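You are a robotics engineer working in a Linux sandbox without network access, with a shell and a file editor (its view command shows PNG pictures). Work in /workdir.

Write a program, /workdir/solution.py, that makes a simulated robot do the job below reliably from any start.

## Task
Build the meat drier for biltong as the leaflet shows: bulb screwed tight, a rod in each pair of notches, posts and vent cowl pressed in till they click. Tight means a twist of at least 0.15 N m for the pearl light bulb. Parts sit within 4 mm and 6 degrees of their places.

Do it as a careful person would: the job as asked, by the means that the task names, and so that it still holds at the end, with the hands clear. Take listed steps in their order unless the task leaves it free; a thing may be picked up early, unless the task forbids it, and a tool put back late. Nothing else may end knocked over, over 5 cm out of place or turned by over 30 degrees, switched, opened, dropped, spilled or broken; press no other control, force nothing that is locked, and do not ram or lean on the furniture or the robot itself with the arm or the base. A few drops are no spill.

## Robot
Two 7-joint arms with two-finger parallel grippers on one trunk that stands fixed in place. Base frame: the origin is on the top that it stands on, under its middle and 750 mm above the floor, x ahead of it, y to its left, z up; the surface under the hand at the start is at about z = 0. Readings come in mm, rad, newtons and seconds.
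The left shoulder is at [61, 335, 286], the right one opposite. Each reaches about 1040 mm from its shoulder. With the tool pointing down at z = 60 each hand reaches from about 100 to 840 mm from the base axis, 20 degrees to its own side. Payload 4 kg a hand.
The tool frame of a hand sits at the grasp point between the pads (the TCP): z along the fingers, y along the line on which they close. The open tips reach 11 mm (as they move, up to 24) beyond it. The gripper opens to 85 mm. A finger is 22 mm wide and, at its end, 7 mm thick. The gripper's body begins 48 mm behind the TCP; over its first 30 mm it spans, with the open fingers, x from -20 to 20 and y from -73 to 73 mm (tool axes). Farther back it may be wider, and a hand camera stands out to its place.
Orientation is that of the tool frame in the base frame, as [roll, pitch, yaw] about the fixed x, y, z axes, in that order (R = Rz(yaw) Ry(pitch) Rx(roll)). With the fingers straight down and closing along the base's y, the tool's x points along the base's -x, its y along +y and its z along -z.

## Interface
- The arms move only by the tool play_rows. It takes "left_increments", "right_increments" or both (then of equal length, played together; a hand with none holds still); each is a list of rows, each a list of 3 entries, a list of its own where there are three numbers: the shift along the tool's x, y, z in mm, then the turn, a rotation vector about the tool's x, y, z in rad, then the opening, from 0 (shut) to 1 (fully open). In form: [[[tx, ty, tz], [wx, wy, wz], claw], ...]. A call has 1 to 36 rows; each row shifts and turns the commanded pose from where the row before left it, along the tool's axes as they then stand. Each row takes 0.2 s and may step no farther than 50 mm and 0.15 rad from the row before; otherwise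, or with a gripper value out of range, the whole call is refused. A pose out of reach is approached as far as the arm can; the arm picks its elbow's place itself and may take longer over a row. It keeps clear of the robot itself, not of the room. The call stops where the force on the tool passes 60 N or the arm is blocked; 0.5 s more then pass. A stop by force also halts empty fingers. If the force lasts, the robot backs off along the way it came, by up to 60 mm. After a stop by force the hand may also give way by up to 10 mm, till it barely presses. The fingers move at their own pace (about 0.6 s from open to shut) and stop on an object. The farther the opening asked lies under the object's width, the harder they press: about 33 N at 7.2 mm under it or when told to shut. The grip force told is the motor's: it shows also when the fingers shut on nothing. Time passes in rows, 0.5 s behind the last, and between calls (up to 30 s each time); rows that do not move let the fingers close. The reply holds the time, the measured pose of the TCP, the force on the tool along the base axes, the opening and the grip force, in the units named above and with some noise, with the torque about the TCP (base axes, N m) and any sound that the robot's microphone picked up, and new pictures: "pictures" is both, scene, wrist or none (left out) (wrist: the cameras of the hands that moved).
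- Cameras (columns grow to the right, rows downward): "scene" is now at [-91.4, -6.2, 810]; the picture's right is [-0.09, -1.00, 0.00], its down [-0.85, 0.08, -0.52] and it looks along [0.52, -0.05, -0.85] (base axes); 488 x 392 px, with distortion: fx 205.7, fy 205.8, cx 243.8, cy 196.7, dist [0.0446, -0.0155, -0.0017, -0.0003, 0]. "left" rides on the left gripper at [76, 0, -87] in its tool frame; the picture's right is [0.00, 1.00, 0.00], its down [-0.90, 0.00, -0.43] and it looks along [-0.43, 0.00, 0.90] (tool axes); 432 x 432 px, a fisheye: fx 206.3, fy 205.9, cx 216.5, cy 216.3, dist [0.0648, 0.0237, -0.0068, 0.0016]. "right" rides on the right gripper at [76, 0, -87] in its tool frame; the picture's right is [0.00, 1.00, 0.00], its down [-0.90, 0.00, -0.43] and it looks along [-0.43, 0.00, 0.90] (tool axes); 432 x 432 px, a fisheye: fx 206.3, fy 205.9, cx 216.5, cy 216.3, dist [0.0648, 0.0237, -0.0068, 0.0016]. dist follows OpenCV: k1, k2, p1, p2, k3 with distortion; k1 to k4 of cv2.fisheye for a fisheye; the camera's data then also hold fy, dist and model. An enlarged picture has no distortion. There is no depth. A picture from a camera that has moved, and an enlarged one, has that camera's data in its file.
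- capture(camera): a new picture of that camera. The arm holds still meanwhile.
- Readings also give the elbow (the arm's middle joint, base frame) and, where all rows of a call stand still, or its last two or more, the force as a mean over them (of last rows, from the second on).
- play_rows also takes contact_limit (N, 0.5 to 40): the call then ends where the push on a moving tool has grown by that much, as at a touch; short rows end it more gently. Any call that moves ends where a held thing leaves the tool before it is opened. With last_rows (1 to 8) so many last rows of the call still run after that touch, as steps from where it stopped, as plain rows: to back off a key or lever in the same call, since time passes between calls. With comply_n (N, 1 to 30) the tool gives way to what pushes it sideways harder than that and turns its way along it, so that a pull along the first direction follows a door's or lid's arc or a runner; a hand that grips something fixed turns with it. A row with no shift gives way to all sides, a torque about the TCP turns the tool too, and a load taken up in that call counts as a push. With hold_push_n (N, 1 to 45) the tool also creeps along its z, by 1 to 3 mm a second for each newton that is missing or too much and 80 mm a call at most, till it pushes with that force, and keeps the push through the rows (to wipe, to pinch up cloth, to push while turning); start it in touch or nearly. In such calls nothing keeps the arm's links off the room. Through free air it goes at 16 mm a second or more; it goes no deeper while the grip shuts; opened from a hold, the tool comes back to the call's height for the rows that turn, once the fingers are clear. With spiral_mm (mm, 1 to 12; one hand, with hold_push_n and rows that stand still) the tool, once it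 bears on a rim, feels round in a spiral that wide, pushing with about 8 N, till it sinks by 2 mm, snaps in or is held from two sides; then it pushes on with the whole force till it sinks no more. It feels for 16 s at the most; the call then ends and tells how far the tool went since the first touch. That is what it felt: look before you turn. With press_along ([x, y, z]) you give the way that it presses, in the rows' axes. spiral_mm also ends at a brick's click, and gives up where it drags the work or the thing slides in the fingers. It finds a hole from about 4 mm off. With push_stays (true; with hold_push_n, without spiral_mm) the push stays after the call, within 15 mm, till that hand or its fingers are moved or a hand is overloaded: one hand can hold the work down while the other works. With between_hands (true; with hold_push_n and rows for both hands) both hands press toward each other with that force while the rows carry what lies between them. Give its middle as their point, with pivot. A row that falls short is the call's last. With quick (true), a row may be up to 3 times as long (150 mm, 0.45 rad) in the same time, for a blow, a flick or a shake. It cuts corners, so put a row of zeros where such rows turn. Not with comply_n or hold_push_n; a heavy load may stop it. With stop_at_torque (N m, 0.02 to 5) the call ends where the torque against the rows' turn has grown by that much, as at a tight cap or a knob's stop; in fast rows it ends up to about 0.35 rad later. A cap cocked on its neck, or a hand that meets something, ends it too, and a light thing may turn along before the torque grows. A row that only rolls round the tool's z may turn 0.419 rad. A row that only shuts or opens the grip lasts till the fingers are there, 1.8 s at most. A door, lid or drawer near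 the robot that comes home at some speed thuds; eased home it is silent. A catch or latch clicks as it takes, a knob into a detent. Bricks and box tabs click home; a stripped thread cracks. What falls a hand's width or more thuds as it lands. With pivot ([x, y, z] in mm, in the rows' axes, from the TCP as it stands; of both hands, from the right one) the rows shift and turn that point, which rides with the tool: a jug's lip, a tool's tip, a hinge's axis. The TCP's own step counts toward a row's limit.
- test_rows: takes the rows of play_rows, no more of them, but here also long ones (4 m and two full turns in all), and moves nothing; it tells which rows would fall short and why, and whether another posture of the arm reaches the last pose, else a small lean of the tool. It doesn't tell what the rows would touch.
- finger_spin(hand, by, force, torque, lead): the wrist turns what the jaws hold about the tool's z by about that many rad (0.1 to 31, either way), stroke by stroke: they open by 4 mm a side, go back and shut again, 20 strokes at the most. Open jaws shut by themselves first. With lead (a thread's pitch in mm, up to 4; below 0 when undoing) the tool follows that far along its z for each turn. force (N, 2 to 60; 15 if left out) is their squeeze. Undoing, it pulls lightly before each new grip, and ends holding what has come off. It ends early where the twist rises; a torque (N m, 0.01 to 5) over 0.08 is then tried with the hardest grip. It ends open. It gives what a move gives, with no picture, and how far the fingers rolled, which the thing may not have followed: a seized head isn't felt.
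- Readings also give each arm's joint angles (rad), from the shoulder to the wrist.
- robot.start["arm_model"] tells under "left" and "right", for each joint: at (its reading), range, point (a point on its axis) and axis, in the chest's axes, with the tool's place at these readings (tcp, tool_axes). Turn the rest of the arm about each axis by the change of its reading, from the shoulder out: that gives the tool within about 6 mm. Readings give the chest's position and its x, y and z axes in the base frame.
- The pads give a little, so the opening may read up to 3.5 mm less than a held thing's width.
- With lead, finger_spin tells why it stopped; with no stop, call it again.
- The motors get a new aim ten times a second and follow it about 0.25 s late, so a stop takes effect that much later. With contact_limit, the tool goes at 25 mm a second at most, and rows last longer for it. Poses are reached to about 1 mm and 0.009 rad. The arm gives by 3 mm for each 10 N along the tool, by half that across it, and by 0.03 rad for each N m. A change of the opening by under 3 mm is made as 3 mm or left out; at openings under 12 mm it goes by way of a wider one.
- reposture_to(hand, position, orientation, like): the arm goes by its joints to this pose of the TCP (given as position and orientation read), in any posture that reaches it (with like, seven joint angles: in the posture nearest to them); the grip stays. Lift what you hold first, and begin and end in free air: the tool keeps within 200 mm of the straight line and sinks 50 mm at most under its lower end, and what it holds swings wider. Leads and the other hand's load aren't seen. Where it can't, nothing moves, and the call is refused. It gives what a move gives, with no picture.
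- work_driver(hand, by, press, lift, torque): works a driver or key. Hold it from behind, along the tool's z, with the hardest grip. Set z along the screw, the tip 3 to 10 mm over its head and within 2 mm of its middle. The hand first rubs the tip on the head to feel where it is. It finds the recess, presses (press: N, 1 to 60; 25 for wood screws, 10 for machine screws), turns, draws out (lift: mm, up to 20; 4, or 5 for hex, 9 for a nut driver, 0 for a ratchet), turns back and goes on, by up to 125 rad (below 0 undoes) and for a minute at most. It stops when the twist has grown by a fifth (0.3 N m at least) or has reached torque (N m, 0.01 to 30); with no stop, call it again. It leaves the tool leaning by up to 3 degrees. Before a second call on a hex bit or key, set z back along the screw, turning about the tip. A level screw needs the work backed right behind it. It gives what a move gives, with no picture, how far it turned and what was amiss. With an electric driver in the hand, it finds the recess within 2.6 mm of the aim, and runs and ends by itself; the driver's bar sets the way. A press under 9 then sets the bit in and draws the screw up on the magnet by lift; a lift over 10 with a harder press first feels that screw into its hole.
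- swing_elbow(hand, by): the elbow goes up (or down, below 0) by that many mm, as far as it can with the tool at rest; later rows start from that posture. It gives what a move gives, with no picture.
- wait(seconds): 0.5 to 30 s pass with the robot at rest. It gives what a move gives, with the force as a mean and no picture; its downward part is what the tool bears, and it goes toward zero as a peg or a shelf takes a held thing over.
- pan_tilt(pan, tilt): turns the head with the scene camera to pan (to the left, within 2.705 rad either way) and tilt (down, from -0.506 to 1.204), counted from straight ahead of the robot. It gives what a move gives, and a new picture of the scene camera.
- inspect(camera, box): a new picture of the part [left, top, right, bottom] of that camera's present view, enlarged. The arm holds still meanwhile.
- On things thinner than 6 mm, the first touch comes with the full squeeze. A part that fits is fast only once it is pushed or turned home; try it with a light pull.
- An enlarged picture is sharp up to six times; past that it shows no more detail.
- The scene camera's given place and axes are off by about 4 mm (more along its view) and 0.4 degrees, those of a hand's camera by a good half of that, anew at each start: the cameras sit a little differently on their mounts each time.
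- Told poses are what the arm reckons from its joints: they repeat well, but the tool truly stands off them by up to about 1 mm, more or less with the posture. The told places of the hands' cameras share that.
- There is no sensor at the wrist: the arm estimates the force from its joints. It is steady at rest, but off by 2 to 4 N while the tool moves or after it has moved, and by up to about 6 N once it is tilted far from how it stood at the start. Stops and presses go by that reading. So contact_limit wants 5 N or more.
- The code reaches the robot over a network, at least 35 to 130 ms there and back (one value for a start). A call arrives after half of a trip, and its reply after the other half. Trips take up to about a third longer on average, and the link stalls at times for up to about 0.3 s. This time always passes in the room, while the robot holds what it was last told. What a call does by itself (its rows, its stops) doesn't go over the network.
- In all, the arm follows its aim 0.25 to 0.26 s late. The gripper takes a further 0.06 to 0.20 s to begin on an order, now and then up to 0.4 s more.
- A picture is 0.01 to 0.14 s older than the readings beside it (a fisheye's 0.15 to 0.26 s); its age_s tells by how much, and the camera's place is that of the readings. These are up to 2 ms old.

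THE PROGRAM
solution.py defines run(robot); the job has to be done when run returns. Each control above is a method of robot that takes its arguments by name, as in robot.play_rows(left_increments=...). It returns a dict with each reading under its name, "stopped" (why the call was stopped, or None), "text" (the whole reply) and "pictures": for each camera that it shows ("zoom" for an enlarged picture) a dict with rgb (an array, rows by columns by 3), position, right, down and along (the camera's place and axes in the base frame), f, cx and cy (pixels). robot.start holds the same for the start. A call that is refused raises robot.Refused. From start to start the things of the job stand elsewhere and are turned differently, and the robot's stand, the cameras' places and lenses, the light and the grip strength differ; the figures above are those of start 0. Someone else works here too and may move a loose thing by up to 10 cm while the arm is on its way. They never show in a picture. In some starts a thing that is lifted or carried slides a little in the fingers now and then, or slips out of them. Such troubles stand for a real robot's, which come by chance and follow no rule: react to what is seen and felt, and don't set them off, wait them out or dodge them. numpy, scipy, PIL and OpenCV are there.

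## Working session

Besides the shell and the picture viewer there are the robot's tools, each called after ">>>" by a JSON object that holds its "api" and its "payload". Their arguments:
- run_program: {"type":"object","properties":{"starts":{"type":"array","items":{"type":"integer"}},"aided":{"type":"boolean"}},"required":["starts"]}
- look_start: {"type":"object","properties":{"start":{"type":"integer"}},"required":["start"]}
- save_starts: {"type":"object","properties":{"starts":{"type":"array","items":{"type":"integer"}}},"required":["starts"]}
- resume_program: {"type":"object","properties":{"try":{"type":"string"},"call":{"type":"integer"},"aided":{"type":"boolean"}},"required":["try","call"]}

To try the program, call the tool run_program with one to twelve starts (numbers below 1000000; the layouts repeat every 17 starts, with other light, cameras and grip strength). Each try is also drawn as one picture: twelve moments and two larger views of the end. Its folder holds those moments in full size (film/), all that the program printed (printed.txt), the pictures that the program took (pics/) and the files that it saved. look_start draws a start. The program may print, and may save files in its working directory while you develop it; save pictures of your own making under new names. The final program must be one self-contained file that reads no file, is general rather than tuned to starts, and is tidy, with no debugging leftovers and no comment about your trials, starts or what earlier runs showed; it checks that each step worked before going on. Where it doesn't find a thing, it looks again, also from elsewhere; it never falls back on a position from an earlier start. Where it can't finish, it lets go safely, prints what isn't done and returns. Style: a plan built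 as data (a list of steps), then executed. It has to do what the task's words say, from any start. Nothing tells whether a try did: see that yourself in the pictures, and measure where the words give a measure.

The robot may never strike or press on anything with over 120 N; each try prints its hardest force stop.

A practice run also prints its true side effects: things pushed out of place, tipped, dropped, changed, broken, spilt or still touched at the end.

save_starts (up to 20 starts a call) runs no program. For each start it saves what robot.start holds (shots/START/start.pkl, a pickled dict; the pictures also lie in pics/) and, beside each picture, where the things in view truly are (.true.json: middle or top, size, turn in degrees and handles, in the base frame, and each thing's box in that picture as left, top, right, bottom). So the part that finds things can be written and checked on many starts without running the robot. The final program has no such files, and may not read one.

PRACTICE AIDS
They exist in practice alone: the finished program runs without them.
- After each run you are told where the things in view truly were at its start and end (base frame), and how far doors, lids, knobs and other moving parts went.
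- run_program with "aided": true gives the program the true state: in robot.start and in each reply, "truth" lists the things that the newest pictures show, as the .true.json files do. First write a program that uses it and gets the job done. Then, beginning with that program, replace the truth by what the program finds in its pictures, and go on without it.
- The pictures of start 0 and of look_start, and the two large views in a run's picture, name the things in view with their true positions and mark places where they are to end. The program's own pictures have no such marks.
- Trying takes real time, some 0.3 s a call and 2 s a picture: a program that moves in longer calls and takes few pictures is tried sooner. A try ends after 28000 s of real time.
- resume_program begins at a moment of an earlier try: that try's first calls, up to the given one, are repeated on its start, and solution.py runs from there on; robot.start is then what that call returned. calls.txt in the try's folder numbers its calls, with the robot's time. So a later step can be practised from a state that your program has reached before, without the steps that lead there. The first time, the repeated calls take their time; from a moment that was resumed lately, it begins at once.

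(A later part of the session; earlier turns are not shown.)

```bash
cd /workdir; cat src/f_seeker.py
```

```text
# ---------------------------------------------------------------- looking for the things

class Seeker(Mover):
    """Takes pictures and finds the things in them."""

    def __init__(self, robot):
        super().__init__(robot)
        self.lenses = {camera: Picture(robot.start['pictures'][camera], np.zeros(6)) for camera in ('scene', 'right')}
        self.hand_camera = inverse(self.arm.pose) @ self.lenses['right'].told

    def take(self, points=None, camera='right'):
        """A new picture, enlarged to the part that holds the points."""
        arm, lens = self.arm, self.lenses[camera]
        self.lenses['right'].told = arm.pose @ self.hand_camera
        pixels = np.array([(0, 0), lens.size]) if points is None else lens.project(points)
        low, high = np.clip([pixels.min(0) - 5, pixels.max(0) + 5], 0, lens.size)
        half = max(*(high - low), 64) / 2
        if half < 150:
            middle = np.clip((low + high) / 2, half, lens.size - half)
            box = np.rint(np.r_[middle - half, middle + half]).astype(int).tolist()
            data = self.robot.inspect(camera=camera, box=box)['pictures']['zoom']
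        else:
            data = self.robot.capture(camera=camera)['pictures'][camera]
        boxes = [(arm.pose @ pose, size) for pose, size in hand_boxes(np.clip(arm.width, 0, 85))]
        joints = arm.pose[:3, 3] - 140 * arm.pose[:3, 2], arm.wrist(arm.pose), arm.reply['right_elbow'], arm.shoulder
        for a, b in zip(joints, joints[1:]):
            link = moved(turn(swing(Z, b - a + 1e-6)), (a + b) / 2)
            boxes.append((link, np.array([45, 45, np.linalg.norm(b - a) / 2])))
        return Picture(data, lens.mount, boxes)

    def close_up(self, points, half):
        """An enlarged picture of that one of some points which is nearest to the hand's camera."""
        eye = apply(self.arm.pose, self.hand_camera[:3, 3])
        return self.take(points[np.linalg.norm(points - eye, axis=1).argmin()] + corners([-half] * 3, [half] * 3))

    def shade(self, pictures, thing):
        """Tells the pictures which other things may hide a thing."""
        solids = [(other.pose @ other.kind.solid[0], other.kind.solid[1]) for other in self.things
                  if other.kind.solid and other is not thing]
        for picture in pictures:
            picture.boxes = picture.arm_boxes + solids

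    def fit(self, thing, pictures, doubt, pose=None, pivot=None, shape=None):
        self.shade(pictures, thing)
        return locate(shape or thing.kind.shape, thing.pose if pose is None else pose, pictures, doubt, pivot)

    def view(self, target, distance, side=(0, 0, 0), yaw=None, thing=None):
        """Takes the hand's camera to where it sees a point from above, and from as far to one side as can be."""
        relief, arm, options = self.relief(), self.arm, []
        hiding = self.relief(without=thing)
        yaw = arm.split(arm.aim)[0] if yaw is None else yaw
        inward = unit((arm.shoulder - target) * (1, 1, 0))
        for bend, far in itertools.product((0, .25, .5, .9, -.4), (1, .8, 1.25, 1.6)):
            way = unit(Z + side + inward * bend)
            line = target + way * spread(.2, 1, .02)[:, None] * distance * far
            cost = 4 * abs(bend) + 4 * abs(np.log(far)) + 3 * (hiding.gap(line, 5) < 0)
            for turned, share in itertools.product(range(-180, 180, 30), (0, .5, 1)):
                lean = swing(Z, way) * share
                pose = hand_pose((0, 0, 0), yaw + turned, lean)
                x, y, z = -way @ pose[:3, :3]
                askew = np.hypot(np.degrees(np.arctan2(x, z)) / 10, np.degrees(np.arctan2(y, z)) / 25)
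                pose = moved(pose, line[-1] - apply(pose, self.hand_camera[:3, 3]))
                if askew < 2.2:
                    options.append((cost + askew ** 2 / 2 + np.linalg.norm(lean) / 30
                                    + abs(arm.split(pose)[0] - yaw) / 90, pose))
        hand = hand_points(round(arm.opening))
        for _, pose in sorted(options, key=lambda option: option[0]):
            if self.room(relief, pose, arm.opening) == 0 and relief.gap(apply(pose, hand), 15) > 20:
                return self.travel(pose)
        raise Trouble('there is no place to look from')

    def views(self, target, radius, count, thing=None, first=90):
        """Pictures of what lies round a point, from some sides."""
        pictures = []
        for azimuth in self.arm.bearing(target) + first + np.arange(count) * 360 / count:
            self.view(target, max(250, 110 + 2 * radius), .36 * turn(Z * azimuth)[:3, 0], thing=thing)
            eye = apply(self.arm.pose, self.hand_camera[:3, 3])
            pictures.append(self.take(apply(moved(turn(swing(Z, eye - target)), target), circle(radius, 0))))
        return pictures

    def survey(self, attempt=0):
        """Wide and enlarged pictures from along the whole board, with the hand turned anew at each attempt."""
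        wide, enlarged = [], []
        yaw = (heading(self.board.pose) + 80) % 180 - 260 + (0, 70, -50)[attempt]
        for x in spread(-340, 340, 170):
            self.view(apply(self.board.pose, X * x), 470, yaw=yaw)
            wide.append(self.take())
            enlarged += [self.take(apply(self.board.pose, oblong(135, 130, 0, x * 1.08, y))) for y in (-100, 120)]
        return wide, enlarged

    def calibrate(self, pictures):
        """Works out how the hand's camera really sits on its mount, from views of the base."""
        mount = self.lenses['right'].mount
        pose = upright((*self.base.pose[:2, 3], BASE_LEVEL), heading(self.base.pose))

        def arrange(values):
            mount[:] = values[6:]
            return nudged(pose, values[:6])

        self.base.pose = solve(BASE_AND_HOLDER, pictures, arrange, (3, 3, .05, .02, .02, 1, 2, 2, 2, .3, .3, .3), 6)

    def sight_in(self):
        """Corrects the scene camera's pose so that it shows the things where the hand's camera has found them."""
        self.travel(hand_pose((420, -420, 420), -135))
        things = [t for t in self.things if t.kind in (BOARD_KIND, BASE_KIND, LID_KIND, END_KIND, POST_KIND)]
        marks = [t.kind.shape.marks @ t.pose[:3, :3].T + np.outer((1, 1, 0), t.pose[:3, 3]) for t in things]
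        lines, mount = Shape(marks=marks), self.lenses['scene'].mount
        pictures = [self.take(np.vstack(part)[:, 0], 'scene') for part in (marks, marks[1:2], marks[2:3], marks[3:])]
        self.shade(pictures, None)
        seen, _ = locate(lines, np.eye(4), pictures[:1], (4, 4, 6, .4, .4, .4), pictures[0].pose)
        change = inverse(pictures[0].told) @ inverse(seen) @ pictures[0].pose

        def arrange(values):
            mount[:] = np.r_[change[:3, 3], turn_of(change)] + values
            return np.eye(4)

        solve(lines, pictures, arrange, (4, 4, 6, .4, .4, .4), 2.5)

    def candidates(self, thing, pictures, middle, half):
        """Poses that a thing may have in an oblong round a pose, for one way of resting after another."""
        kind = thing.kind
        step = max(3, (kind.token or kind.shape).radius / 22)
        places = apply(middle, lattice(*(spread(-h, h, step) for h in half), [0]))
        places[:, 2] = Relief([other for other in self.things if other is not thing
                               and other.kind in (BOARD_KIND, BASE_KIND, LID_KIND)]).height(places)
        yaws = turns(round(np.clip(kind.shape.radius / 2.2, 16, 48)))
        for rest in kind.rests:
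            self.shade(pictures, thing)
            attitudes = [rest] if kind.round and rest[2, 2] > .99 else [yaw @ rest for yaw in yaws]
            if not kind.token:
                yield scan(kind.shape, pictures, places, attitudes, 5, 30, max(2.5, step * .6))
                continue
            spots = scan(kind.token, pictures, places, [frame(rest[:3, 3])], 3, 30)
            found = [narrow(kind.token, spot, pictures, (3, 3, 3, 0, 0, 0))[:3, 3] for spot in spots]
            yield [max((frame(place, attitude[:3, :3]) for attitude in attitudes),
                       key=lambda pose: rate(kind.shape, pose, pictures, 2, count=60)[0])
                   for spot, place in zip(spots, found) if abs(place[2] - spot[2, 3]) < 13]

    def detect(self, thing, pictures, middle, half):
        """The poses at which pictures of an oblong round a pose seem to show a thing, the likeliest first."""
        kind, found = thing.kind, []
        tilt = min(10, 300 / kind.shape.radius) if kind.grasps else 0
        for guesses in self.candidates(thing, pictures, middle, half):
            fits = [self.fit(thing, pictures, (4, 4, 3, tilt, tilt, 4), guess) for guess in guesses]
            found += [(match, pose) for pose, match in fits if match > kind.sure and self.possible(thing, pose)]
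            if any(match > kind.sure + .2 for match, _ in found):
                break
        return [levelled(kind, pose) for _, pose in sorted(found, key=lambda f: -f[0])]

    def hovering(self, kind, pose):
        """How far a thing at a pose would be above the board or the table."""
        body = apply(pose, kind.body)
        on_board = np.all(abs(apply(inverse(self.board.pose), body)[:, :2]) < BOARD_HALF, axis=1)
        return (body[:, 2] - BOARD_THICK * on_board).min()

    def possible(self, thing, pose):
        """Whether a thing can be at a pose: not sunk into the board, and not where another one is."""
        middle = apply(pose, thing.kind.shape.middle)
        return self.hovering(thing.kind, pose) > -9 and not any(
            np.linalg.norm(other.middle - middle) < 12 for other in self.things
            if other is not thing and (other.seat is None or other.kind is thing.kind))

    def confirm(self, thing, unsure=False):
        """Looks at a thing from two sides, others after each miss, and refines its pose; returns whether it is there."""
        shape = thing.kind.shape
        self.pictures = self.views(thing.middle, shape.radius + 20, 2, thing, 90 + 55 * thing.misses)
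        tilt = min(6, 200 / shape.radius)
        pose, match = self.fit(thing, self.pictures, (3, 3, 3 if unsure else .4, tilt, tilt, tilt))
        if unsure:
            lowered = moved(thing.pose, -Z * self.hovering(thing.kind, thing.pose))
            resting, other = self.fit(thing, self.pictures, (6, 6, .4, tilt, tilt, tilt), lowered)
            pose, match = (resting, other) if other > .94 * match else (pose, match)
        if match < thing.kind.sure * (.8 if unsure else 1) or not self.possible(thing, pose):
            thing.misses += 1
            return False
        thing.pose = levelled(thing.kind, pose)
        return True

    def seek(self, thing):
        """Finds a thing that is not where it was, first nearby and then all over the board and round it."""
        near, thing.hidden = thing.middle * (1, 1, 0) + Z * 50, False
        for radius, count in ((140, 3), (260, 4), (None, 0), (None, 1)):
            if radius:
                pictures = self.views(near, min(radius + thing.kind.shape.radius / 2, 220), count, thing, 30)
                found = self.detect(thing, pictures, frame(near), (radius, radius))
            else:
                found = self.detect(thing, sum(self.survey(count), []), self.board.pose, np.add(BOARD_HALF, 170))
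            for thing.pose in found[:3]:
                if self.confirm(thing, True):
                    return
        raise Lost(f'the {thing.kind.name} is nowhere to be seen')

    def find_board(self):
        for yaw, y in ((-135, -250), (-45, -400), (-180, 0)):
            self.move(hand_pose((420, y, 400), yaw), rest=1)
            pose, match = board_in([self.take(camera='scene'), self.take()])
            if match > BOARD_KIND.sure:
                self.board = Thing(BOARD_KIND, pose)
                return self.things.append(self.board)
        raise Lost('the board is nowhere to be seen')

    def find(self, kind, pictures, beyond):
        """Adds a thing that lies on the board or up to some way beyond it."""
        thing = Thing(kind, self.board.pose)
        for attempt in range(3):
            pictures = sum(self.survey(attempt), []) if attempt else pictures
            found = self.detect(thing, pictures, self.board.pose, np.add(BOARD_HALF, beyond) + 60 * attempt)
            if found:
                thing.pose = found[0]
                self.things.append(thing)
                return thing
        raise Lost(f'the {kind.name} is nowhere to be seen')

    def view_base(self, pictures, distance, sides):
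        """Calibrates the hand's camera on some pictures and on new ones of the base; returns them all."""
        pictures = list(pictures)
        for side, yaw in sides:
            self.view(self.base.middle, distance, .45 * side, yaw + self.arm.bearing(self.base.middle))
            pictures.append(self.take(apply(self.base.pose, oblong(*np.add(BASE_HALF, 10), 0))))
        self.calibrate(pictures)
        return pictures

    def find_loose(self, wide, enlarged):
        """Adds the leaflet and the parts that may lie anywhere."""
        self.find(LEAFLET_KIND, wide, (160, 250))
        for kind, beyond in ((LID_KIND, 60), (GUARD_KIND, 60), (COWL_KIND, 130)):
            self.find(kind, wide + enlarged, beyond)
        bulb, ring = self.find(BULB_KIND, wide + enlarged, 130), Thing(RING_KIND, self.board.pose)
        under_bulb = [shift(*bulb.pose[:2, 3], BOARD_THICK)] if bulb.pose[2, 2] > .9 else []
        for ring.pose in (under_bulb or self.detect(ring, wide + enlarged, self.board.pose, BOARD_HALF))[:1]:
            self.things.append(ring)

    def find_stock(self, pictures):
        """Adds the parts in the board's stands, racks and cradles, which also tell the board's two ends apart."""
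        stocks = []
        for board in (self.board.pose, self.board.pose @ turn(Z * 180)):
            parts = [Thing(kind, board @ pose) for kind, pose in STOCK]
            found = [self.fit(part, pictures, (2, 2, 0, 1, 1, 1)) for part in parts]
            stocks.append((sum(match for _, match in found), board, parts, found))
        _, self.board.pose, parts, found = max(stocks, key=lambda stock: stock[0])
        for part, (pose, match) in zip(parts, found):
            part.pose = levelled(part.kind, pose) if match > part.kind.sure else part.pose
        self.things += parts

    def find_all(self):
        """Finds the board and everything on and round it, and calibrates the cameras; anew if the base is moved."""
        for _ in range(3):
            self.things, self.base, self.unseen, self.lenses['right'].mount[:] = [], None, TALLEST, 0
            self.find_board()
            wide, enlarged = self.survey()
            self.board.pose = self.fit(self.board, wide, (8, 8, 0, 0, 0, 1))[0]
            self.base = self.find(BASE_KIND, wide + enlarged, 0)
            views = self.view_base(enlarged, 420, ((X, -120), (-X, -270), (Y, -200), (-Y, -50)))
            self.board.pose = self.fit(self.board, wide + enlarged, (3, 3, 0, 0, 0, .5))[0]
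            self.find_loose(wide, enlarged)
            self.find_stock(enlarged)
            self.unseen = 0
            views = self.view_base(views, 200, ((X / 1.5, -60), (-X / 1.5, -240)))
            if min(quality(BASE, self.base.pose, [view]) for view in views[-6:]) > BASE_KIND.sure:
                return self.sight_in()
            self.travel(hand_pose((420, -250, 400), -135))
        raise Lost('the base does not show clearly')
```

```bash
cd /workdir; cat src/g_builder.py
```

```text
# ---------------------------------------------------------------- handling the parts

@dataclass
class Step:
    """One part to build in. Poses are in the base's frame."""
    words: str
    kind: Kind
    seat: np.ndarray            # where the part ends
    entry: float                # how far above its seat it is lined up
    inside: float               # the height above its seat below which it can only be on its way in
    guide: Shape                # what it is lined up by
    fasten: str = None          # the Builder's method that makes it fast
    outside: np.ndarray = None  # for a panel, the side of the frame on which it is raised


class Builder(Seeker):
    """Picks the parts up and builds them in."""

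    def way_in(self, kind, hold):
        """How far back from a grasp the finger tips are clear of the part."""
        body = apply(inverse(hold), kind.body)
        return finger_tip(kind.gap) + 12 - body[abs(body[:, 0]) < 25, 2].min()

    def grasp_costs(self, part, pose, holds, relief, lift=0):
        """What it costs to hold a part at a pose, for each of some grasps and each turn that leaves it the same."""
        kind = part.kind
        costs, yaws = np.full((2, len(holds), len(kind.alike)), np.inf)
        for row, hold in enumerate(holds):
            back = shift(0, 0, -self.way_in(kind, hold))
            for column, same in enumerate(kind.alike):
                tool = pose @ same @ hold
                cost = 0
                for hand, opening in ((tool, kind.gap), (tool, kind.width), (tool @ back, kind.gap),
                                      (moved(tool, Z * lift), kind.width)):
                    cost = cost if cost == np.inf else max(cost, self.room(relief, hand, opening))
                if cost < np.inf:
                    yaws[row, column], lean = self.arm.split(tool)
                    costs[row, column] = cost + lean @ lean / 1600 + 4 * abs(tool[2, 1])
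        rank = np.sqrt(np.arange(len(holds)) / len(holds))
        return costs + rank[:, None], np.where(costs < np.inf, yaws, 0)

    def choose(self, taking, setting):
        """The cheapest grasp with the turns at which the part is taken and set, given the costs of both."""
        (first, first_yaws), (last, last_yaws) = taking, setting
        now = self.arm.split(self.arm.aim)[0]
        total = ((first + abs(first_yaws - now) / 900)[:, :, None] + last[:, None]
                 + abs(first_yaws[:, :, None] - last_yaws[:, None]) / 200)
        return total.min(), *np.unravel_index(total.argmin(), total.shape)

    def pick(self, part, hold):
        kind = part.kind
        back = shift(0, 0, -self.way_in(kind, hold))
        self.travel(part.pose @ hold @ back)
        self.move(opening=kind.gap, rest=2)
        tilt = min(3, 60 / kind.shape.radius)
        twist = 0 if kind.round and part.pose[2, 2] > .9 else tilt
        pose, match = self.fit(part, [self.take(self.in_view(part))], (2, 2, .3, tilt, tilt, twist))
        if match > kind.sure * .7:
            part.pose = pose
        elif not part.hidden:
            part.hidden = True
            raise Trouble(f'the {kind.name} does not show where it was')
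        part.hidden, tool = False, part.pose @ hold
        self.place_tool(tool @ back, Z * -back[2, 3])
        if self.move(self.arm.aim @ inverse(back), step=6, contact_limit=10):
            self.move(self.arm.aim @ back)
            raise Trouble(f'the fingers met something on their way to the {kind.name}')
        self.move(opening=max(kind.width - 8, 0), rest=1)
        if abs(self.arm.width - kind.width) > min(3.5, kind.width / 2):
            self.move(opening=kind.gap, rest=1)
            self.move(self.arm.aim @ back)
            raise Trouble(f'the fingers did not close on the {kind.name}')
        off = inverse(self.arm.pose) @ tool
        self.held, self.grip_width, self.source = part, self.arm.width, part.pose
        self.grip = moved(turn(Y * turn_of(off)[1]), off[:3, 3] * (1, 0, 1)) @ inverse(hold)
        self.first_grip, part.pose = self.grip, self.arm.pose @ self.grip

    def in_view(self, part, margin=8):
        """The corners of a box round a part."""
        return apply(part.pose, corners(part.kind.body.min(0) - margin, part.kind.body.max(0) + margin))

    def place_tool(self, goal, point):
        """Goes to a pose, and makes up for the arm's coarse steps so that a point in the tool frame is right."""
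        if self.move(goal, step=20, rest=1, contact_limit=20):
            raise Trouble('something is in the way')
        for _ in range(3):
            miss = apply(goal, point) - apply(self.arm.pose, point)
            if abs(miss[:2]).max() < .55:
                break
            self.move(moved(self.arm.aim, miss * (1, 1, 0)), rest=1)

    def between_pads(self, pose):
        """Whether the held part would touch both pads if it were at a pose."""
        x, y, z = apply(inverse(self.arm.pose) @ pose, self.held.kind.body).T
        y = y[(abs(x) < 12) & (z > -15) & (z < 25)]
        return len(y) > 0 and max(abs(y.max() - self.arm.width / 2), abs(y.min() + self.arm.width / 2)) < 2.5

    def pane_depth(self):
        """How far behind the TCP a held pane's edge is, by how wide its tint shows in front of the grey pads."""
        rays = apply(self.arm.pose, lattice(spread(29, 42, .25), np.arange(-6, 6, .04), [-33]))
        picture = self.take(rays)
        red, green, _ = picture.at(cv2.GaussianBlur(picture.rgb, (0, 0), 1), picture.project(rays)).T + 10
        tint = np.median(np.log(green / red).reshape(-1, 300), axis=0)
        band = np.flatnonzero(tint > np.percentile(tint, 35) + .035)
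        return 84 - 54 * 3 / (np.ptp(band) * .04) if len(band) > 25 else np.inf

    def likelier(self, pictures, fit, other):
        """Of two fits of the held part, the first, unless the other is clearly better and between the pads."""
        shape, (pose, match), (rival, better) = self.held.kind.shape, fit, other
        needed = max(1.15 * evidence(shape, pose, pictures) + 30, 20)
        clear = better > match + .12 or better > match - .08 and evidence(shape, rival, pictures) > needed
        return other if clear and self.between_pads(rival) else fit

    def swings(self, pictures):
        """The best matching poses of the held part among all the ways it can have slid and swung between the pads."""
        kind, pivot = self.held.kind, self.arm.pose @ shift(0, 0, 8)
        reach = min(abs(apply(self.first_grip, kind.body)[:, 0]).max(), 66)
        poses, scores = [], []
        for pitch in spread(-44, 44, 2):
            axes = pivot @ turn(Y * pitch)
            pose = axes @ shift(0, 0, -8) @ self.first_grip
            shifts = lattice(spread(-reach, reach, 3), [0], spread(-12, 57, 3)) @ axes[:3, :3].T
            rates = rate(kind.shape, pose, pictures, 1.2, shifts=shifts, count=120)
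            poses.append(moved(pose, shifts[rates.argmax()]))
            scores.append(rates.max())
        peaks = ndimage.maximum_filter(scores, 3) == scores
        return [poses[index] for index in np.argsort(scores)[::-1] if peaks[index]][:5]

    def second_view(self):
        """A picture of the held part before another background: the hand moves a little, and comes back."""
        aim, tool = self.arm.aim, self.arm.pose
        self.move(moved(aim, 12 * Z + 7 * aim[:3, 0]), rest=1)
        picture, back = self.take(self.in_view(self.held, 25), 'scene'), tool @ inverse(self.arm.pose)
        picture.told, picture.arm_boxes = back @ picture.told, [(back @ pose, half) for pose, half in picture.arm_boxes]
        self.move(aim, rest=1)
        return picture

    def or_swung(self, fit, pictures, telling):
        """A fit of the held part, or a quite different one if the telling pictures and then a second view show it."""
        part, tool, ways = self.held, self.arm.pose, self.arm.pose[:3, (0, 2)].T
        for lead in (100, 200):
            fits = [self.fit(part, pictures, (2, .4, 2, .2, 1, .2), guess, frame(part.middle, tool[:3, :3]))
                    for guess in self.swings(telling)]
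            own, *others = (evidence(part.kind.shape, pose, telling, ways) * self.between_pads(pose)
                            for pose, _ in [fit] + fits)
            if max(others) < 1.15 * max(own, 0) + lead:
                return fit
            if lead == 100:
                view = self.second_view()
                pictures, telling = pictures + [view], telling + [view]
        return fits[np.argmax(others)]

    def look_at_grip(self, pictures=(), doubt=1):
        """How the held part now sits in the fingers, as the cameras show it."""
        part, tool, shape = self.held, self.arm.pose, self.held.kind.shape
        flat, first = part.kind in (END_KIND, PANE_KIND), part.pose
        side_view = self.take(self.in_view(part, 25), 'scene')
        pictures = [*pictures, self.take(self.in_view(part)), side_view]
        if part.kind is PANE_KIND:
            pictures.append(self.close_up(apply(part.pose, part.kind.body), 11))
            drop = -apply(self.grip, Z * PANEL_HEIGHT)[2] - self.pane_depth()
            if drop > 8 and angle(first[:3, 2], -tool[:3, 2]) < 6:
                first = moved(first, tool[:3, 2] * min(drop, 35))
        pivot, roll = tool @ shift(0, 0, 8), 2 if part.kind is BULB_KIND else .2
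        tilt = min(15, 30000 / shape.radius ** 2) * doubt
        near, wide = (.7 * doubt, .4, doubt, roll, tilt / 5, roll), (2, .4, 8, roll, min(tilt, 20), roll)
        fit = self.likelier(pictures, self.fit(part, pictures, near, first, pivot),
                            self.fit(part, pictures, wide, moved(first, -Z * 8), pivot))
        level = moved(fit[0], tool[:3, 2] * ((part.pose - fit[0])[:3, 3] @ tool[:3, 2]))
        axis = level[:3, 2] if level[2, 2] > .9 else Z
        dropped = max((moved(level, -axis * by) for by in spread(0, 51, .75)),
                      key=lambda guess: evidence(shape, guess, pictures))
        fit = self.likelier(pictures, fit, self.fit(part, pictures, near, dropped, pivot))
        if flat or doubt > 2 or fit[1] < part.kind.sure:
            fit = self.or_swung(fit, pictures, [side_view] if flat else pictures)
        pose, match = fit
        return inverse(tool) @ (pose if match > part.kind.sure / 2 else first)

    def take_up(self, grip):
        self.grip, self.held.pose = grip, self.arm.pose @ grip

    def has_slid(self, doubt=1):
        """Looks at the held part; if it has slid in the fingers, takes up how it now sits."""
        grip, body = self.look_at_grip((), doubt), self.held.kind.body
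        slid = np.linalg.norm(apply(grip, body) - apply(self.grip, body), axis=1).max() > 6
        if slid:
            self.take_up(grip)
        return slid

    def is_over(self, pose):
        return np.linalg.norm(offset(self.held.kind, self.held.pose, pose)[0][:2]) < 8

    def carry(self, goal):
        """Takes the held part to a pose, low and slowly, and looks at it on the way.

        After a touch it backs off, and goes on higher unless the part is seen to hang lower."""
        part, relief, clearance = self.held, self.relief(), 13
        for _ in range(8):
            cloud = np.vstack([hand_points(round(part.kind.width)), apply(self.grip, part.kind.body[::3])])
            legs = route(self.arm, relief, self.board.pose, cloud, goal @ inverse(self.grip), clearance, True)
            for leg in legs:
                if self.move(*leg, step=20, arc=6, rest=1, contact_limit=10):
                    self.move(moved(self.arm.behind, Z * 8), step=10, rest=1, contact_limit=15)
                    clearance += 0 if self.has_slid(3) else 14
                    break
                if leg is legs[-1]:
                    return
                if self.has_slid():
                    break
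            if self.is_over(self.source) and self.grip[2, 3] > self.first_grip[2, 3] + 10:
                raise Trouble(f'the {part.kind.name} has slid in the fingers')
        raise Trouble(f'the {part.kind.name} does not get through')

    def bring(self, step, seat):
        """Takes the held part to above its seat. A panel goes up outside the frame, leaning towards it."""
        part, above = self.held, moved(seat, Z * step.entry)
        if self.is_over(seat):
            self.move(moved(self.arm.aim, Z * (above[2, 3] - part.pose[2, 3])), step=15)
        elif step.outside is None:
            self.carry(above)
        else:
            outside = self.base.pose[:3, :3] @ step.outside
            self.carry(moved(seat, 35 * outside + 10 * Z))
            self.has_slid()
            leaning = frame(seat[:3, 3] + 35 * outside, (turn(np.cross(outside, Z) * 5) @ seat)[:3, :3])
            for height in (10, step.entry + 5):
                self.move(moved(leaning, Z * height) @ inverse(self.grip), step=25, rest=1)
            if self.has_slid():
                self.move(moved(leaning, Z * height) @ inverse(self.grip), step=25)
            self.move(above @ inverse(self.grip), step=25, rest=1)

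    def locate_base(self, guide, pictures, guess=None):
        """Refines the base's pose by a shape in its frame, and with it those of the parts that are built in."""
        old, shifts = self.base.pose, lattice(spread(-8, 8, 1), spread(-8, 8, 1), [0])
        guess = old if guess is None else guess
        guess = moved(guess, Z * (BASE_LEVEL - guess[2, 3]))
        self.shade(pictures, self.base)
        scores = rate(guide, guess, pictures, .7, shifts=shifts, count=200) - .008 * np.linalg.norm(shifts, axis=1)
        guess = moved(guess, shifts[scores.argmax()])
        pose, match = self.fit(self.base, pictures, (1, 1, .5, 0, 0, .8), guess, shape=guide)
        if match > .3:
            self.base.pose = pose
            for thing in self.things:
                if thing.seat is not None:
                    thing.pose = pose @ inverse(old) @ thing.pose
        return match > .3

    def base_has_moved(self):
        """Looks round the base's place with the scene camera, and takes up where it is if it has been moved."""
        old = self.base.pose
        pictures = [self.take(apply(old, oblong(*np.add(BASE_HALF, 110), 0)), 'scene')]
        self.shade(pictures, self.base)
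        places = apply(old, lattice(spread(-110, 110, 4), spread(-110, 110, 4), [0]))
        attitudes = [upright((0, 0, 0), heading(old) + yaw) for yaw in spread(-48, 48, 4)]
        there = self.fit(self.base, pictures, (2, 2, 0, 0, 0, 1))[1]
        for guess in scan(BASE, pictures, places, attitudes, 2, 30):
            pose, match = self.fit(self.base, pictures, (3, 3, 0, 0, 0, 2), guess)
            if match > max(there + .15, BASE_KIND.sure):
                return self.locate_base(BASE, pictures, pose)
        return False

    def line_up(self, step, same, doubt):
        """Holds the part right above its seat, as the cameras show both."""
        part = self.held
        heights = apply(step.seat @ same, part.kind.body)[:, 2]
        lowest = part.kind.body[heights < heights.min() + 6]
        pictures = [self.close_up(apply(part.pose, lowest), 16)]
        if step.guide:
            pictures.append(self.take(apply(self.base.pose, step.guide.marks[:, 0])))
            if not self.locate_base(step.guide, pictures) and step.guide is BASE and self.base_has_moved():
                raise Trouble('the base has been moved')
        self.take_up(self.look_at_grip(pictures, doubt))
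        above = moved(self.base.pose @ step.seat @ same, Z * step.entry)
        self.place_tool(above @ inverse(self.grip), apply(self.grip, lowest.mean(0)))

    def height(self, step):
        """How far the held part is above its seat."""
        return offset(step.kind, self.held.pose, self.base.pose @ step.seat)[0][2]

    def insert(self, step, same):
        """Lowers the held part into its seat until it touches, and lines it up anew where it touches too soon."""
        for attempt in range(5):
            self.line_up(step, same, 1 + attempt)
            self.arm.said = ''
            for end, pace, limit in ((step.entry - 25, 3, 7), (15, 8, 15), (-12, 3, 9)):
                way = self.height(step) - max(end, -12)
                if way > 0 and self.move(moved(self.arm.aim, -Z * way), step=pace, contact_limit=limit):
                    break
            if self.height(step) < step.inside or step.fasten == 'press' and self.clicked:
                if not step.fasten and self.height(step) > 2:
                    self.move(rest=4, hold_push_n=10, press_along=(-self.arm.pose[2, :3]).tolist())
                return
            self.move(moved(self.arm.aim, Z * (step.entry - self.height(step))), step=10, rest=1)
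        raise Trouble(f'the {step.kind.name} does not go in')

    @property
    def clicked(self):
        return 'snap' in self.arm.said or 'click' in self.arm.said

    def press(self, step):
        self.move(rest=9, hold_push_n=25)
        return self.clicked

    def push_home(self, part):
        """Presses on a part's top with the shut fingers; returns whether it has clicked."""
        top = apply(part.pose, Z * part.kind.body[:, 2].max())
        relief, now = self.relief(part), self.arm.split(self.arm.aim)[0]
        above = min((hand_pose(top + Z * (finger_tip(0) + 12), now + yaw) for yaw in [0] + both_ways(45, 180)),
                    key=lambda pose: self.room(relief, moved(pose, -Z * 20), 0))
        self.move(opening=0, rest=1)
        self.travel(above)
        if self.move(moved(above, -Z * 20), step=3, contact_limit=7):
            self.move(rest=9, hold_push_n=35)
        self.move(above, step=15)
        return self.clicked

    def screw(self, step):
        part, self.held = self.held, None
        for _ in range(3):
            self.arm.call('finger_spin', by=20, force=15, torque=.25, lead=3.6)
            if self.arm.reply['stopped'] or 'torque asked for' in self.arm.reply['text']:
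                break
        self.held, part.pose = part, self.arm.pose @ self.grip
        return 'torque asked for' in self.arm.reply['text']

    def release(self):
        part, self.held = self.held, None
        self.move(opening=part.kind.gap, rest=1)
        self.move(self.arm.aim @ shift(0, 0, -self.way_in(part.kind, inverse(self.grip))), step=20)

    def lower(self, most):
        """Lowers the held part until it touches, and lets go of it there."""
        self.move(moved(self.arm.aim, -Z * most), step=4, contact_limit=7)
        self.release()

    def set_down(self, goal):
        """Puts the held part down at a pose."""
        if not self.is_over(goal):
            self.carry(moved(goal, Z * 30))
            self.take_up(self.look_at_grip())
        height = offset(self.held.kind, self.held.pose, goal)[0][2]
        goal = nearest_alike(self.held.kind, goal, self.held.pose)
        self.place_tool(moved(goal, Z * height) @ inverse(self.grip), self.grip[:3, 3])
        self.lower(height + 15)

    def put_aside(self, thing):
        """Moves a thing to a roomy spot on the board; returns whether there is a way to."""
        kind, relief = thing.kind, self.relief(thing)
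        taking = self.grasp_costs(thing, thing.pose, kind.grasps, relief, 25)
        for spot in relief.clearings(self.board.pose, thing.middle)[:3 * bool(taking[0].min() < np.inf)]:
            goals = [upright(spot, yaw) @ shift(*-thing.middle[:2], -apply(thing.pose, kind.body)[:, 2].min())
                     @ thing.pose for yaw in (0, 90, 180, 270)]
            choices = [self.choose(taking, self.grasp_costs(thing, goal, kind.grasps, relief, 15)) for goal in goals]
            (cost, index, first, last), goal = min(zip(choices, goals), key=lambda pair: pair[0][0])
            if cost < np.inf:
                thing.pose = thing.pose @ kind.alike[first]
                self.pick(thing, kind.grasps[index])
                self.set_down(goal @ kind.alike[last])
                return True
        return False

    def make_room(self, part):
        """Moves a part that can't be taken to its seat from where it lies, or else a loose part next to it."""
        loose = [thing for thing in self.things if thing.seat is None and thing is not part
                 and thing.kind in (GUARD_KIND, COWL_KIND, LID_KIND)]
        gaps = {t: np.linalg.norm(apply(t.pose, t.kind.body) - part.middle, axis=1).min() for t in loose}
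        for thing in [part] + sorted((thing for thing in loose if gaps[thing] < 120), key=gaps.get):
            if thing is not part and not self.confirm(thing):
                self.seek(thing)
            if self.put_aside(thing):
                return
        raise Trouble(f'the hand has no room at the {part.kind.name}')

    def handle(self, step, part, resting):
        """Takes a part from where it is to its seat and makes it fast if the grasp allows; returns whether it is."""
        kind, seat, relief = part.kind, self.base.pose @ step.seat, self.relief(part)
        holds = kind.grasps[:1] if resting else kind.grasps
        setting = self.grasp_costs(part, seat, holds, relief, step.entry)
        cost, index, first, last = self.choose(self.grasp_costs(part, part.pose, holds, relief, 25), setting)
        if cost == np.inf:
            return self.make_room(part)
        part.pose = part.pose @ kind.alike[first]
        self.pick(part, holds[index])
        if not resting:
            self.bring(step, seat @ kind.alike[last])
            self.insert(step, kind.alike[last])
        fast = step.fasten and angle(self.arm.pose[:3, 2], -Z) < 4 and getattr(self, step.fasten)(step)
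        self.take_up(inverse(self.arm.pose) @ moved(part.pose, Z * max(-self.height(step), 0)))
        self.release()
        return fast

    def standing(self, step, part):
        """How far above its end place a part stands in its seat, by the last pictures; infinite if it isn't in it."""
        if np.linalg.norm(offset(part.kind, part.pose, self.base.pose @ step.seat)[0]) > 40:
            return np.inf
        free = quality(part.kind.shape, part.pose, self.pictures)
        if step.guide:
            self.locate_base(step.guide, self.pictures)
        seat = nearest_alike(part.kind, self.base.pose @ step.seat, part.pose)
        fits = [self.fit(part, self.pictures, (1.5, 1.5, 1, .4, .4, .4), moved(seat, Z * rise))
                for rise in (0, max(offset(part.kind, part.pose, seat)[0][2], 6))]
        pose, match = fits[int(fits[1][1] * .9 > fits[0][1])]
        miss, _ = offset(part.kind, pose, seat)
        if match < .8 * free or np.linalg.norm(miss[:2]) > 3.5:
            return np.inf
        part.pose = pose
        return miss[2]

    def build(self, step):
        """Does one step, over again where it goes wrong, until the part is seen in its seat."""
        part = next(thing for thing in self.things if thing.kind is step.kind and thing.seat is None)
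        fast, self.arm.said = False, ''
        for attempt in range(9):
            try:
                if not self.confirm(part, attempt > 0):
                    self.base_has_moved()
                    self.seek(part)
                height = self.standing(step, part)
                if (fast or not step.fasten) and height < 3:
                    part.seat = step.seat
                    return
                fast, resting = False, step.fasten and height < step.inside
                if resting and step.fasten == 'press':
                    fast = self.push_home(part)
                else:
                    fast = self.handle(step, part, resting)
            except Trouble as trouble:
                print(f'{step.words}: {trouble}')
                self.recover()
        raise Lost(f'the {part.kind.name} could not be built in')

    def recover(self):
        """Puts what is held back, or else down where it is, and draws the hand back."""
        for _ in range(2):
            with suppress(Trouble):
                if self.held:
                    self.has_slid(2)
                    return self.set_down(self.source)
        with suppress(Trouble):
            if self.held:
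                return self.lower(self.hovering(self.held.kind, self.held.pose) + 15)
        self.move(self.arm.aim @ shift(0, 0, -60), step=10, contact_limit=15)

    def clear_off(self):
        """Leaves the hand empty and well above everything."""
        if self.held:
            self.recover()
        self.move(moved(self.arm.aim, Z * max(400 - self.arm.aim[2, 3], 0)), step=20, contact_limit=15)
```

```bash
cd /workdir; cat src/h_plan.py; cat hooks.py mk.py rep.py lg.sh ed.py
```

```text
# ---------------------------------------------------------------- the plan

PLAN = [
    Step('screw in the bulb', BULB_KIND, shift(0, 0, 55.5), 25, 14, BASE, 'screw'),
    Step('set the guard over the bulb', GUARD_KIND, shift(), 84, 8, BASE),
    *(Step(f'press in post {number}', POST_KIND, shift(x, y, -HOLE_DEPTH), HOLE_DEPTH + 6, 11, BASE, 'press')
      for number, (x, y) in enumerate(HOLES, 1)),
    *(Step(f'slide in end panel {number}', END_KIND, upright(90 * side, 90), 207, 15, FRAME, outside=side)
      for number, side in enumerate((X, -X), 1)),
    *(Step(f'slide in clear pane {number}', PANE_KIND, frame(60 * side), 207, 30, FRAME, outside=side)
      for number, side in enumerate((Y, -Y), 1)),
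    *(Step(f'lay rod {number} in its notches', ROD_KIND, shift(0, y) @ tipped(90, PANEL_HEIGHT - NOTCH_DEPTH + 4),
           30, 15, FRAME) for number, y in enumerate(NOTCHES, 1)),
    Step('set the lid on the posts', LID_KIND, shift(0, 0, LID_LEVEL), 15, 6, None),
    Step('press in the vent cowl', COWL_KIND, shift(0, 0, LID_LEVEL + 23), 16, 8, TOP, 'press'),
]


def run(robot):
    builder, steps = Builder(robot), list(PLAN)
    try:
        builder.get_ready()
        builder.find_all()
        while steps:
            builder.build(steps[0])
            print(f'Done: {steps.pop(0).words}')
    except (Trouble, Lost, robot.Refused) as problem:
        print(f'Stopped, because {problem}. Not done: {"; ".join(step.words for step in steps)}')
    with suppress(Trouble, robot.Refused):
        builder.clear_off()

# ======== development hooks
import sys as _sys, time as _time, pickle as _pickle, os as _os, traceback as _tb
np.set_printoptions(precision=1, suppress=True, linewidth=200)
_OPT = dict(%OPT%)
_S = dict(calls=0, pics=0, truth={}, t=0, depth=0, t0=_time.time())
_log = None
def _say(*a):
    print(f"{_S['calls']:4d} {_S['t']:6.1f}", ' ' * _S['depth'], *a, file=_log)
_B = upright((484.7, -94.9, 0), 135)
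def _uv(p): return apply(inverse(_B), p)
def _pose(p): return f"{_uv(p[:3,3])} z{np.round(inverse(_B)[:3,:3]@p[:3,2],2).tolist()} h{heading(p)-135:.1f}"
_NAMES = {'bulb':'pearl light bulb','guard':'bulb guard','post':'corner post','end panel':'end panel','pane':'clear side pane','rod':'hanging rod','lid':'drier lid','cowl':'vent cowl','base':'drier base'}
def _err(kind, pose):
    T = _S['truth'].get(_NAMES.get(kind.name))
    if not T: return ''
    c = apply(pose, (kind.body.min(0) + kind.body.max(0)) / 2)
    t = min(T, key=lambda t: np.linalg.norm(c - t['centre']))
    return f"ERR{inverse(_B)[:3,:3]@(c - t['centre'])} tilt{t.get('tilt')}"
class _Robot:
    def __init__(s, r): s.r = r; s.start = r.start; s.Refused = r.Refused
    def __getattr__(s, n):
        def f(**k):
            _fault(k)
            r = getattr(s.r, n)(**k); _S['calls'] += 1; _S['t'] = r.get('t', _S['t'])
            if r.get('truth'):
                T = {}
                for t in r['truth']: T.setdefault(t['name'], []).append(t)
                b = _S.get('builder'); seen = _S.setdefault('seen', {})
                for name, ts in T.items():
                    for t in ts:
                        c = np.array(t['centre']); old = seen.setdefault(name, [])
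                        if not any(np.linalg.norm(c - o) < 4 for o in old):
                            mine = b and _S.get('busy') and _NAMES.get(_S['busy']) == name
                            if old and not mine and len(old) >= {'corner post': 4, 'end panel': 2, 'clear side pane': 2, 'hanging rod': 3}.get(name, 1):
                                o = min(old, key=lambda o: np.linalg.norm(c - o)); _say('MOVED', name, _uv(o), '->', _uv(c))
                            old.append(c)
                _S['truth'].update(T)
            if n not in ('capture', 'inspect'):
                text = r['text']; heard = [l for l in text.split('\n') if 'heard' in l or 'rolled' in l or 'strokes' in l or 'short' in l]
                opts = {a: b for a, b in k.items() if 'increments' not in a and a not in ('hand','position','orientation','like')}
                rows = len(k.get('right_increments', []))
                if _OPT.get('moves', 1) or r['stopped'] or heard:
                    _say('.', n[:4], rows, opts or '', _uv(r['right_position']), 'w%.1f' % r['right_grip_width'], 'F', np.round(r['right_wrist_force']).astype(int).tolist(), 'J', np.round(r['right_joint angles'], 1).tolist(), (r['stopped'] or '').replace('the force on the tool changed by as much as was asked', 'TOUCH')[:90], *heard)
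            return r
        return f
def _wrap(cls, name, show=lambda s, r, *a, **k: '', before=None):
    old = getattr(cls, name)
    def new(s, *a, **k):
        if before: _say('>', name, before(s, *a, **k))
        _S['depth'] += 1; t = _time.process_time()
        try: r = old(s, *a, **k)
        finally: _S['depth'] -= 1
        x = show(s, r, *a, **k)
        if x is not None: _say('<', name, x, '(%.0fs)' % (_time.process_time() - t))
        return r
    setattr(cls, name, new)
def _taken(s, r, *a, **k):
    _S['pics'] += 1; r.number = _S['pics']
    if _OPT.get('keep', 1):
        d = dict(r.data); d['rgb'] = cv2.imencode('.jpg', d['rgb'], [cv2.IMWRITE_JPEG_QUALITY, 95])[1]
        _pickle.dump(dict(data=d, mount=r.mount.copy(), boxes=r.arm_boxes, tool=s.arm.pose, truth=_S['truth'], things=[(t.kind.name, t.pose) for t in s.things]), open(f'k{r.number:03d}.pkl', 'wb'))
_wrap(Seeker, 'take', _taken)
def _fitted(s, r, thing, pictures, doubt, pose=None, pivot=None, shape=None):
    sn = next(n for n, v in globals().items() if v is (shape or thing.kind.shape))
    _pickle.dump(dict(call=_S['calls'], shape=sn, kind=thing.kind.name, guess=thing.pose if pose is None else pose, pose=r[0], q=r[1], doubt=doubt, pivot=pivot, pics=[p.number for p in pictures], mounts=[p.mount.copy() for p in pictures]), open('fits.pkl', 'ab'))
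    _S['fits'] = _S.get('fits', 0) + 1
    return f"#{_S['fits']-1} {sn} q{r[1]:.2f} {_pose(r[0])} {_err(thing.kind, r[0])}"
_wrap(Seeker, 'fit', _fitted)
_wrap(Seeker, 'calibrate', lambda s, r, *a: f"{np.round(s.lenses['right'].mount,2).tolist()} {_pose(s.base.pose)}")
_wrap(Seeker, 'sight_in', lambda s, r: f"{np.round(s.lenses['scene'].mount,2).tolist()}")
_wrap(Seeker, 'detect', lambda s, r, t, *a: f"{t.kind.name} {len(r)} " + (f"{_pose(r[0])} {_err(t.kind, r[0])}" if r else ''))
_wrap(Seeker, 'seek', before=lambda s, t: t.kind.name)
_wrap(Builder, 'choose', lambda s, r, *a: str(np.round(r, 1).tolist()))
def _looked(s, r, pictures=(), doubt=1):
    b = s.held.kind.body; d = np.linalg.norm(apply(r, b) - apply(s.grip, b), axis=1).max()
    _pickle.dump(dict(call=_S['calls'], kind=s.held.kind.name, tool=s.arm.pose, old=s.grip, new=r, width=s.arm.width, fit=_S['fits'] - 1, doubt=doubt, truth=_S['truth'].get(_NAMES[s.held.kind.name])), open('looks.pkl', 'ab'))
    return f"check_grip {'SLID' if d > 6 else ''} grip {r[:3,3]} {turn_of(r @ s.held.kind.grasps[0])} {_err(s.held.kind, s.arm.pose @ r)}"
_wrap(Builder, 'look_at_grip', _looked)
_go = Arm.go
def _going(s, *goals, **k):
    start = s.aim; r = _go(s, *goals, **k)
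    if r and 'passed its limit' in str(r):
        _say('WAY', [(np.round(_uv(g[:3, 3])).tolist(), round(s.split(g)[0])) for g in (start,) + goals], s.reply['text'])
    return r
Arm.go = _going
if _OPT.get('chunk'):
    _rows = _Robot.__getattr__
    def _play(s, right_increments=None, **k):
        f = _rows(s, 'play_rows'); b = _S.get('builder')
        if not (b and b.held and k.get('contact_limit') in (10, 15)): return f(right_increments=right_increments, **k)
        n = _OPT['chunk']
        for i in range(0, len(right_increments), n):
            r = f(right_increments=right_increments[i:i + n], pictures='scene', **k)
            for t in r.get('truth', []):
                if t['name'] == _NAMES[b.held.kind.name] and np.linalg.norm((np.array(t['centre']) - r['right_position'])[:2]) < 90:
                    _say('   TRUE', _uv(t['centre']), {a: v for a, v in t.items() if a not in ('name', 'centre', 'box', 'size', 'handles')})
            if r['stopped']: break
        return r
    _Robot.play_rows = _play
_init = Builder.__init__
def _keep(s, robot): _S['builder'] = s; _init(s, robot)
Builder.__init__ = _keep
_dice = np.random.default_rng(int(_time.time()))
def _fault(k):
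    b = _S.get('builder'); rows = k.get('right_increments')
    if not (_OPT.get('faults') and b and b.held and rows and len(rows) > 1 and 'hold_push_n' not in k): return
    if b.held.kind.name not in _OPT.get('on', b.held.kind.name) or b.hovering(b.held.kind, b.held.pose) > 70: return
    if np.linalg.norm(np.sum([r[0] for r in rows], 0)) < 10 or rows[0][0][2] > 1.5 and abs(rows[0][0][0]) < .5: return
    if _dice.random() < _OPT['faults']:
        i = _dice.integers(len(rows) - 1); rows[i][2] = (b.held.kind.width + 1.5) / 85
        if _OPT.get('gape') and _S.setdefault('gapes', 0) < _OPT['gape'] and len(rows) > 10:
            _S['gapes'] += 1; i = _OPT.get('row', 4)
            for r in rows[i:i + 4]: r[2] = (b.held.kind.width + 12) / 85
        elif _OPT.get('gape'): rows[i][2] = rows[i - 1][2]; return
        _say('FAULT in row', i, 'of', len(rows))
_wrap(Builder, 'insert', lambda s, r, step, *a: f"height {s.height(step):.1f}", lambda s, *a: '')
_wrap(Builder, 'standing', lambda s, r, *a: None if r == np.inf else f'{r:.1f}')
_wrap(Builder, 'line_up', lambda s, r, a, b, d: 'again' if d > 1 else None)
_wrap(Builder, 'press', lambda s, r, step: f"{r} height {s.height(step):.1f}")
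_wrap(Builder, 'screw', lambda s, r, step: f"{r} height {s.height(step):.1f}")
_wrap(Builder, 'push_home', lambda s, r, p: f"{r}", lambda *a: '')
if _OPT.get('nopress'): Builder.press = lambda s, step: False
for _n in ('pick', 'bring', 'release', 'recover', 'put_aside'): _wrap(Builder, _n, lambda *a, **k: None, lambda *a, **k: '')
def _state(s):
    return dict(things=[(t.kind.name, t.pose, t.seat) for t in s.things], mounts={c: l.mount for c, l in s.lenses.items()}, hand_camera=s.hand_camera, lenses={c: l.data for c, l in s.lenses.items()}, aim=s.arm.aim, opening=s.arm.opening, start=s.robot.start, calls=_S['calls'])
_wrap(Builder, 'pane_depth', lambda s, r: f'{r:.0f}')
_move = Builder.move
def _moving(s, *a, **k):
    if s.held: _S['busy'] = s.held.kind.name
    return _move(s, *a, **k)
Builder.move = _moving
def _begin(s, step):
    _S['busy'] = None
    n = [p is step for p in PLAN].index(True)
    if n in _OPT.get('jolt', ()):
        c = s.base.pose[:3, 3]; J = shift(*c) @ upright(_B[:3, :3] @ (30, -70, 0), 12) @ shift(*-c)
        for t in s.things:
            if t is s.base or t.seat is not None: t.pose = J @ t.pose
    _pickle.dump(dict(_state(s), step=n), open(f'state{n:02d}.pkl', 'wb'))
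    return f"==================== {n} {step.words} real {_time.time()-_S['t0']:.0f}s"
def _built(s, r, step):
    p = [t for t in s.things if t.seat is step.seat][0]; m, t = offset(p.kind, p.pose, s.base.pose @ step.seat)
    return f"DONE {step.words} miss {m} tilt {t:.1f}"
_wrap(Builder, 'build', _built, _begin)
_run = run
def run(robot):
    global _log, print, PLAN
    _log = open('log.txt', 'w', buffering=1)
    robot = _Robot(robot)
    import builtins
    def print(*a, file=None):
        builtins.print(*a, file=_log)
        if file is None and not str(a[0]).startswith('Done'): builtins.print(*a)
    try:
        if _OPT.get('resume'):
            st = _pickle.load(open(_OPT['resume'], 'rb')); now = robot.start; robot.start = st['start']; _S['calls'] = st['calls']
            def ready(s):
                kinds = {k.name: k for k in globals().values() if isinstance(k, Kind)}
                s.things = [Thing(kinds[n], p, seat) for n, p, seat in st['things']]
                s.board, s.base = s.things[:2]; s.unseen = 0
                for c in s.lenses: s.lenses[c].mount[:] = st['mounts'][c]
                s.arm.read(robot.wait(seconds=.5)); s.arm.aim = s.arm.pose; s.arm.opening = st['opening']
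                if _OPT.get('lying'): next(t for t in s.things if t.kind is POST_KIND).pose = _B @ shift(156, -66, 49)
            Builder.get_ready = ready; Builder.find_all = lambda s: None
            old = Builder.build
            Builder.build = lambda s, step: old(s, step) if [p is step for p in PLAN].index(True) >= st['step'] else None
        if _OPT.get('until') is not None: PLAN = PLAN[:_OPT['until']]
        _run(robot)
    except Exception:
        print(_tb.format_exc())
    print(f"real {_time.time()-_S['t0']:.0f}s cpu {_time.process_time():.0f}s calls {_S['calls']} pics {_S['pics']} mem {__import__('resource').getrusage(0).ru_maxrss//1024}")
import sys,dev
s=dev.build()
if len(sys.argv)>1 and sys.argv[1]=='final': pass
else: s+=open('/workdir/hooks.py').read().replace('%OPT%',','.join(sys.argv[1:]))
open('/workdir/solution.py','w').write(s)
compile(s,'solution.py','exec'); print(len(s.split('\n')),'lines')
"""compact report of runs: rep.py 022"""
import sys,glob,re
for d in sorted(glob.glob(f'/workdir/runs/{sys.argv[1]}*'),key=lambda d:int(d.split('start')[1])):
    L=open(d+'/log.txt').read().split('\n'); out=[]; cur=[]; n=-1; worst=0
    def flush():
        if cur: out.append(f"{n}:"+','.join(cur))
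    picks=ins=0
    for l in L:
        m=re.search(r'=+ (\d+) ',l)
        if m: flush(); cur=[]; n=int(m.group(1)); picks=0; continue
        if '> pick' in l:
            picks+=1
            if picks>(2 if n==0 else 1): cur.append('repick')
        if 'SLID' in l: cur.append('slid')
        m=re.search(r'check_grip.*ERR\[(.*?)\]',l)
        if m:
            e=[float(x) for x in m.group(1).split()]
            if max(abs(e[0]),abs(e[1]))>2.5 or abs(e[2])>4: cur.append('E'+str([round(x) for x in e]).replace(' ',''))
        if 'MOVED' in l: cur.append('MOVED '+l.split('MOVED')[1].split('[')[0].split()[-1])
        if "'contact_limit': 10}" in l and 'TOUCH' in l: cur.append('touch')
        if 'passed its limit' in l and re.match(r' *\d+ ',l): cur.append('FORCE')
        if 'thud' in l: cur.append('thud')
        if 'out of reach' in l: cur.append('reach')
        if '> seek' in l: cur.append('seek')
        if '> put_aside' in l: cur.append('aside')
        if '< line_up' in l and 'again' in l: cur.append('again')
        if l and not re.match(r' *\d+ ',l) and not l.startswith(('Done','real')): cur.append('"'+l.split(': ')[-1][:60]+'"' if not l.startswith('Stopped') else l[:60])
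    flush()
    print(d.split('/')[-1],f'done {sum(l.startswith("Done") for l in L)}',' | '.join(out)[:int(sys.argv[2]) if len(sys.argv)>2 else 600])
#!/bin/bash
# lg.sh run [from-pattern] [to-pattern]: the log without plain moves
f=$(ls -d /workdir/runs/$1*|head -1)/log.txt
sed -n "/${2:-build}/,/${3:-NEVER}/p" $f | grep -v "\. play [0-9]*  \[.*\] $" | sed -E 's/ \([0-9]s\)//; s/ +/ /g; s/J \[[^]]*\] //; s/\(right hand\)//; s/; the com.*//; s/ tilt0$//; s/z\[-?0.0, -?0.0, 1.0\]/up/; s/^ ?([0-9]+) [0-9.]+ /\1 /; s/contact_limit/cl/' | cut -c1-150
def sub(f,a,b):
    f='/workdir/'+(f if '.' in f else [x for x in __import__('glob').glob('src/*.py',root_dir='/workdir') if x[4]==f][0])
    s=open(f).read(); assert s.count(a)==1,(f,s.count(a),a); open(f,'w').write(s.replace(a,b))
def meth(f,name,new):
    """replace def name (method or function) by new text"""
    import re
    f='/workdir/'+[x for x in __import__('glob').glob('src/*.py',root_dir='/workdir') if x[4]==f][0]
    s=open(f).read(); m=re.search(r'^( *)def '+name+r'\(',s,re.M); assert m,name
    ind=m.group(1); e=re.search(r'\n\n+(?= {0,%d}\S)'%len(ind),s[m.end():])
    end=m.end()+e.start() if e else len(s.rstrip('\n'))
    new=new.strip('\n')
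    s=s[:m.start()]+new+s[end:] if new else s[:m.start()].rstrip('\n')+s[end:]
    open(f,'w').write(s)
```

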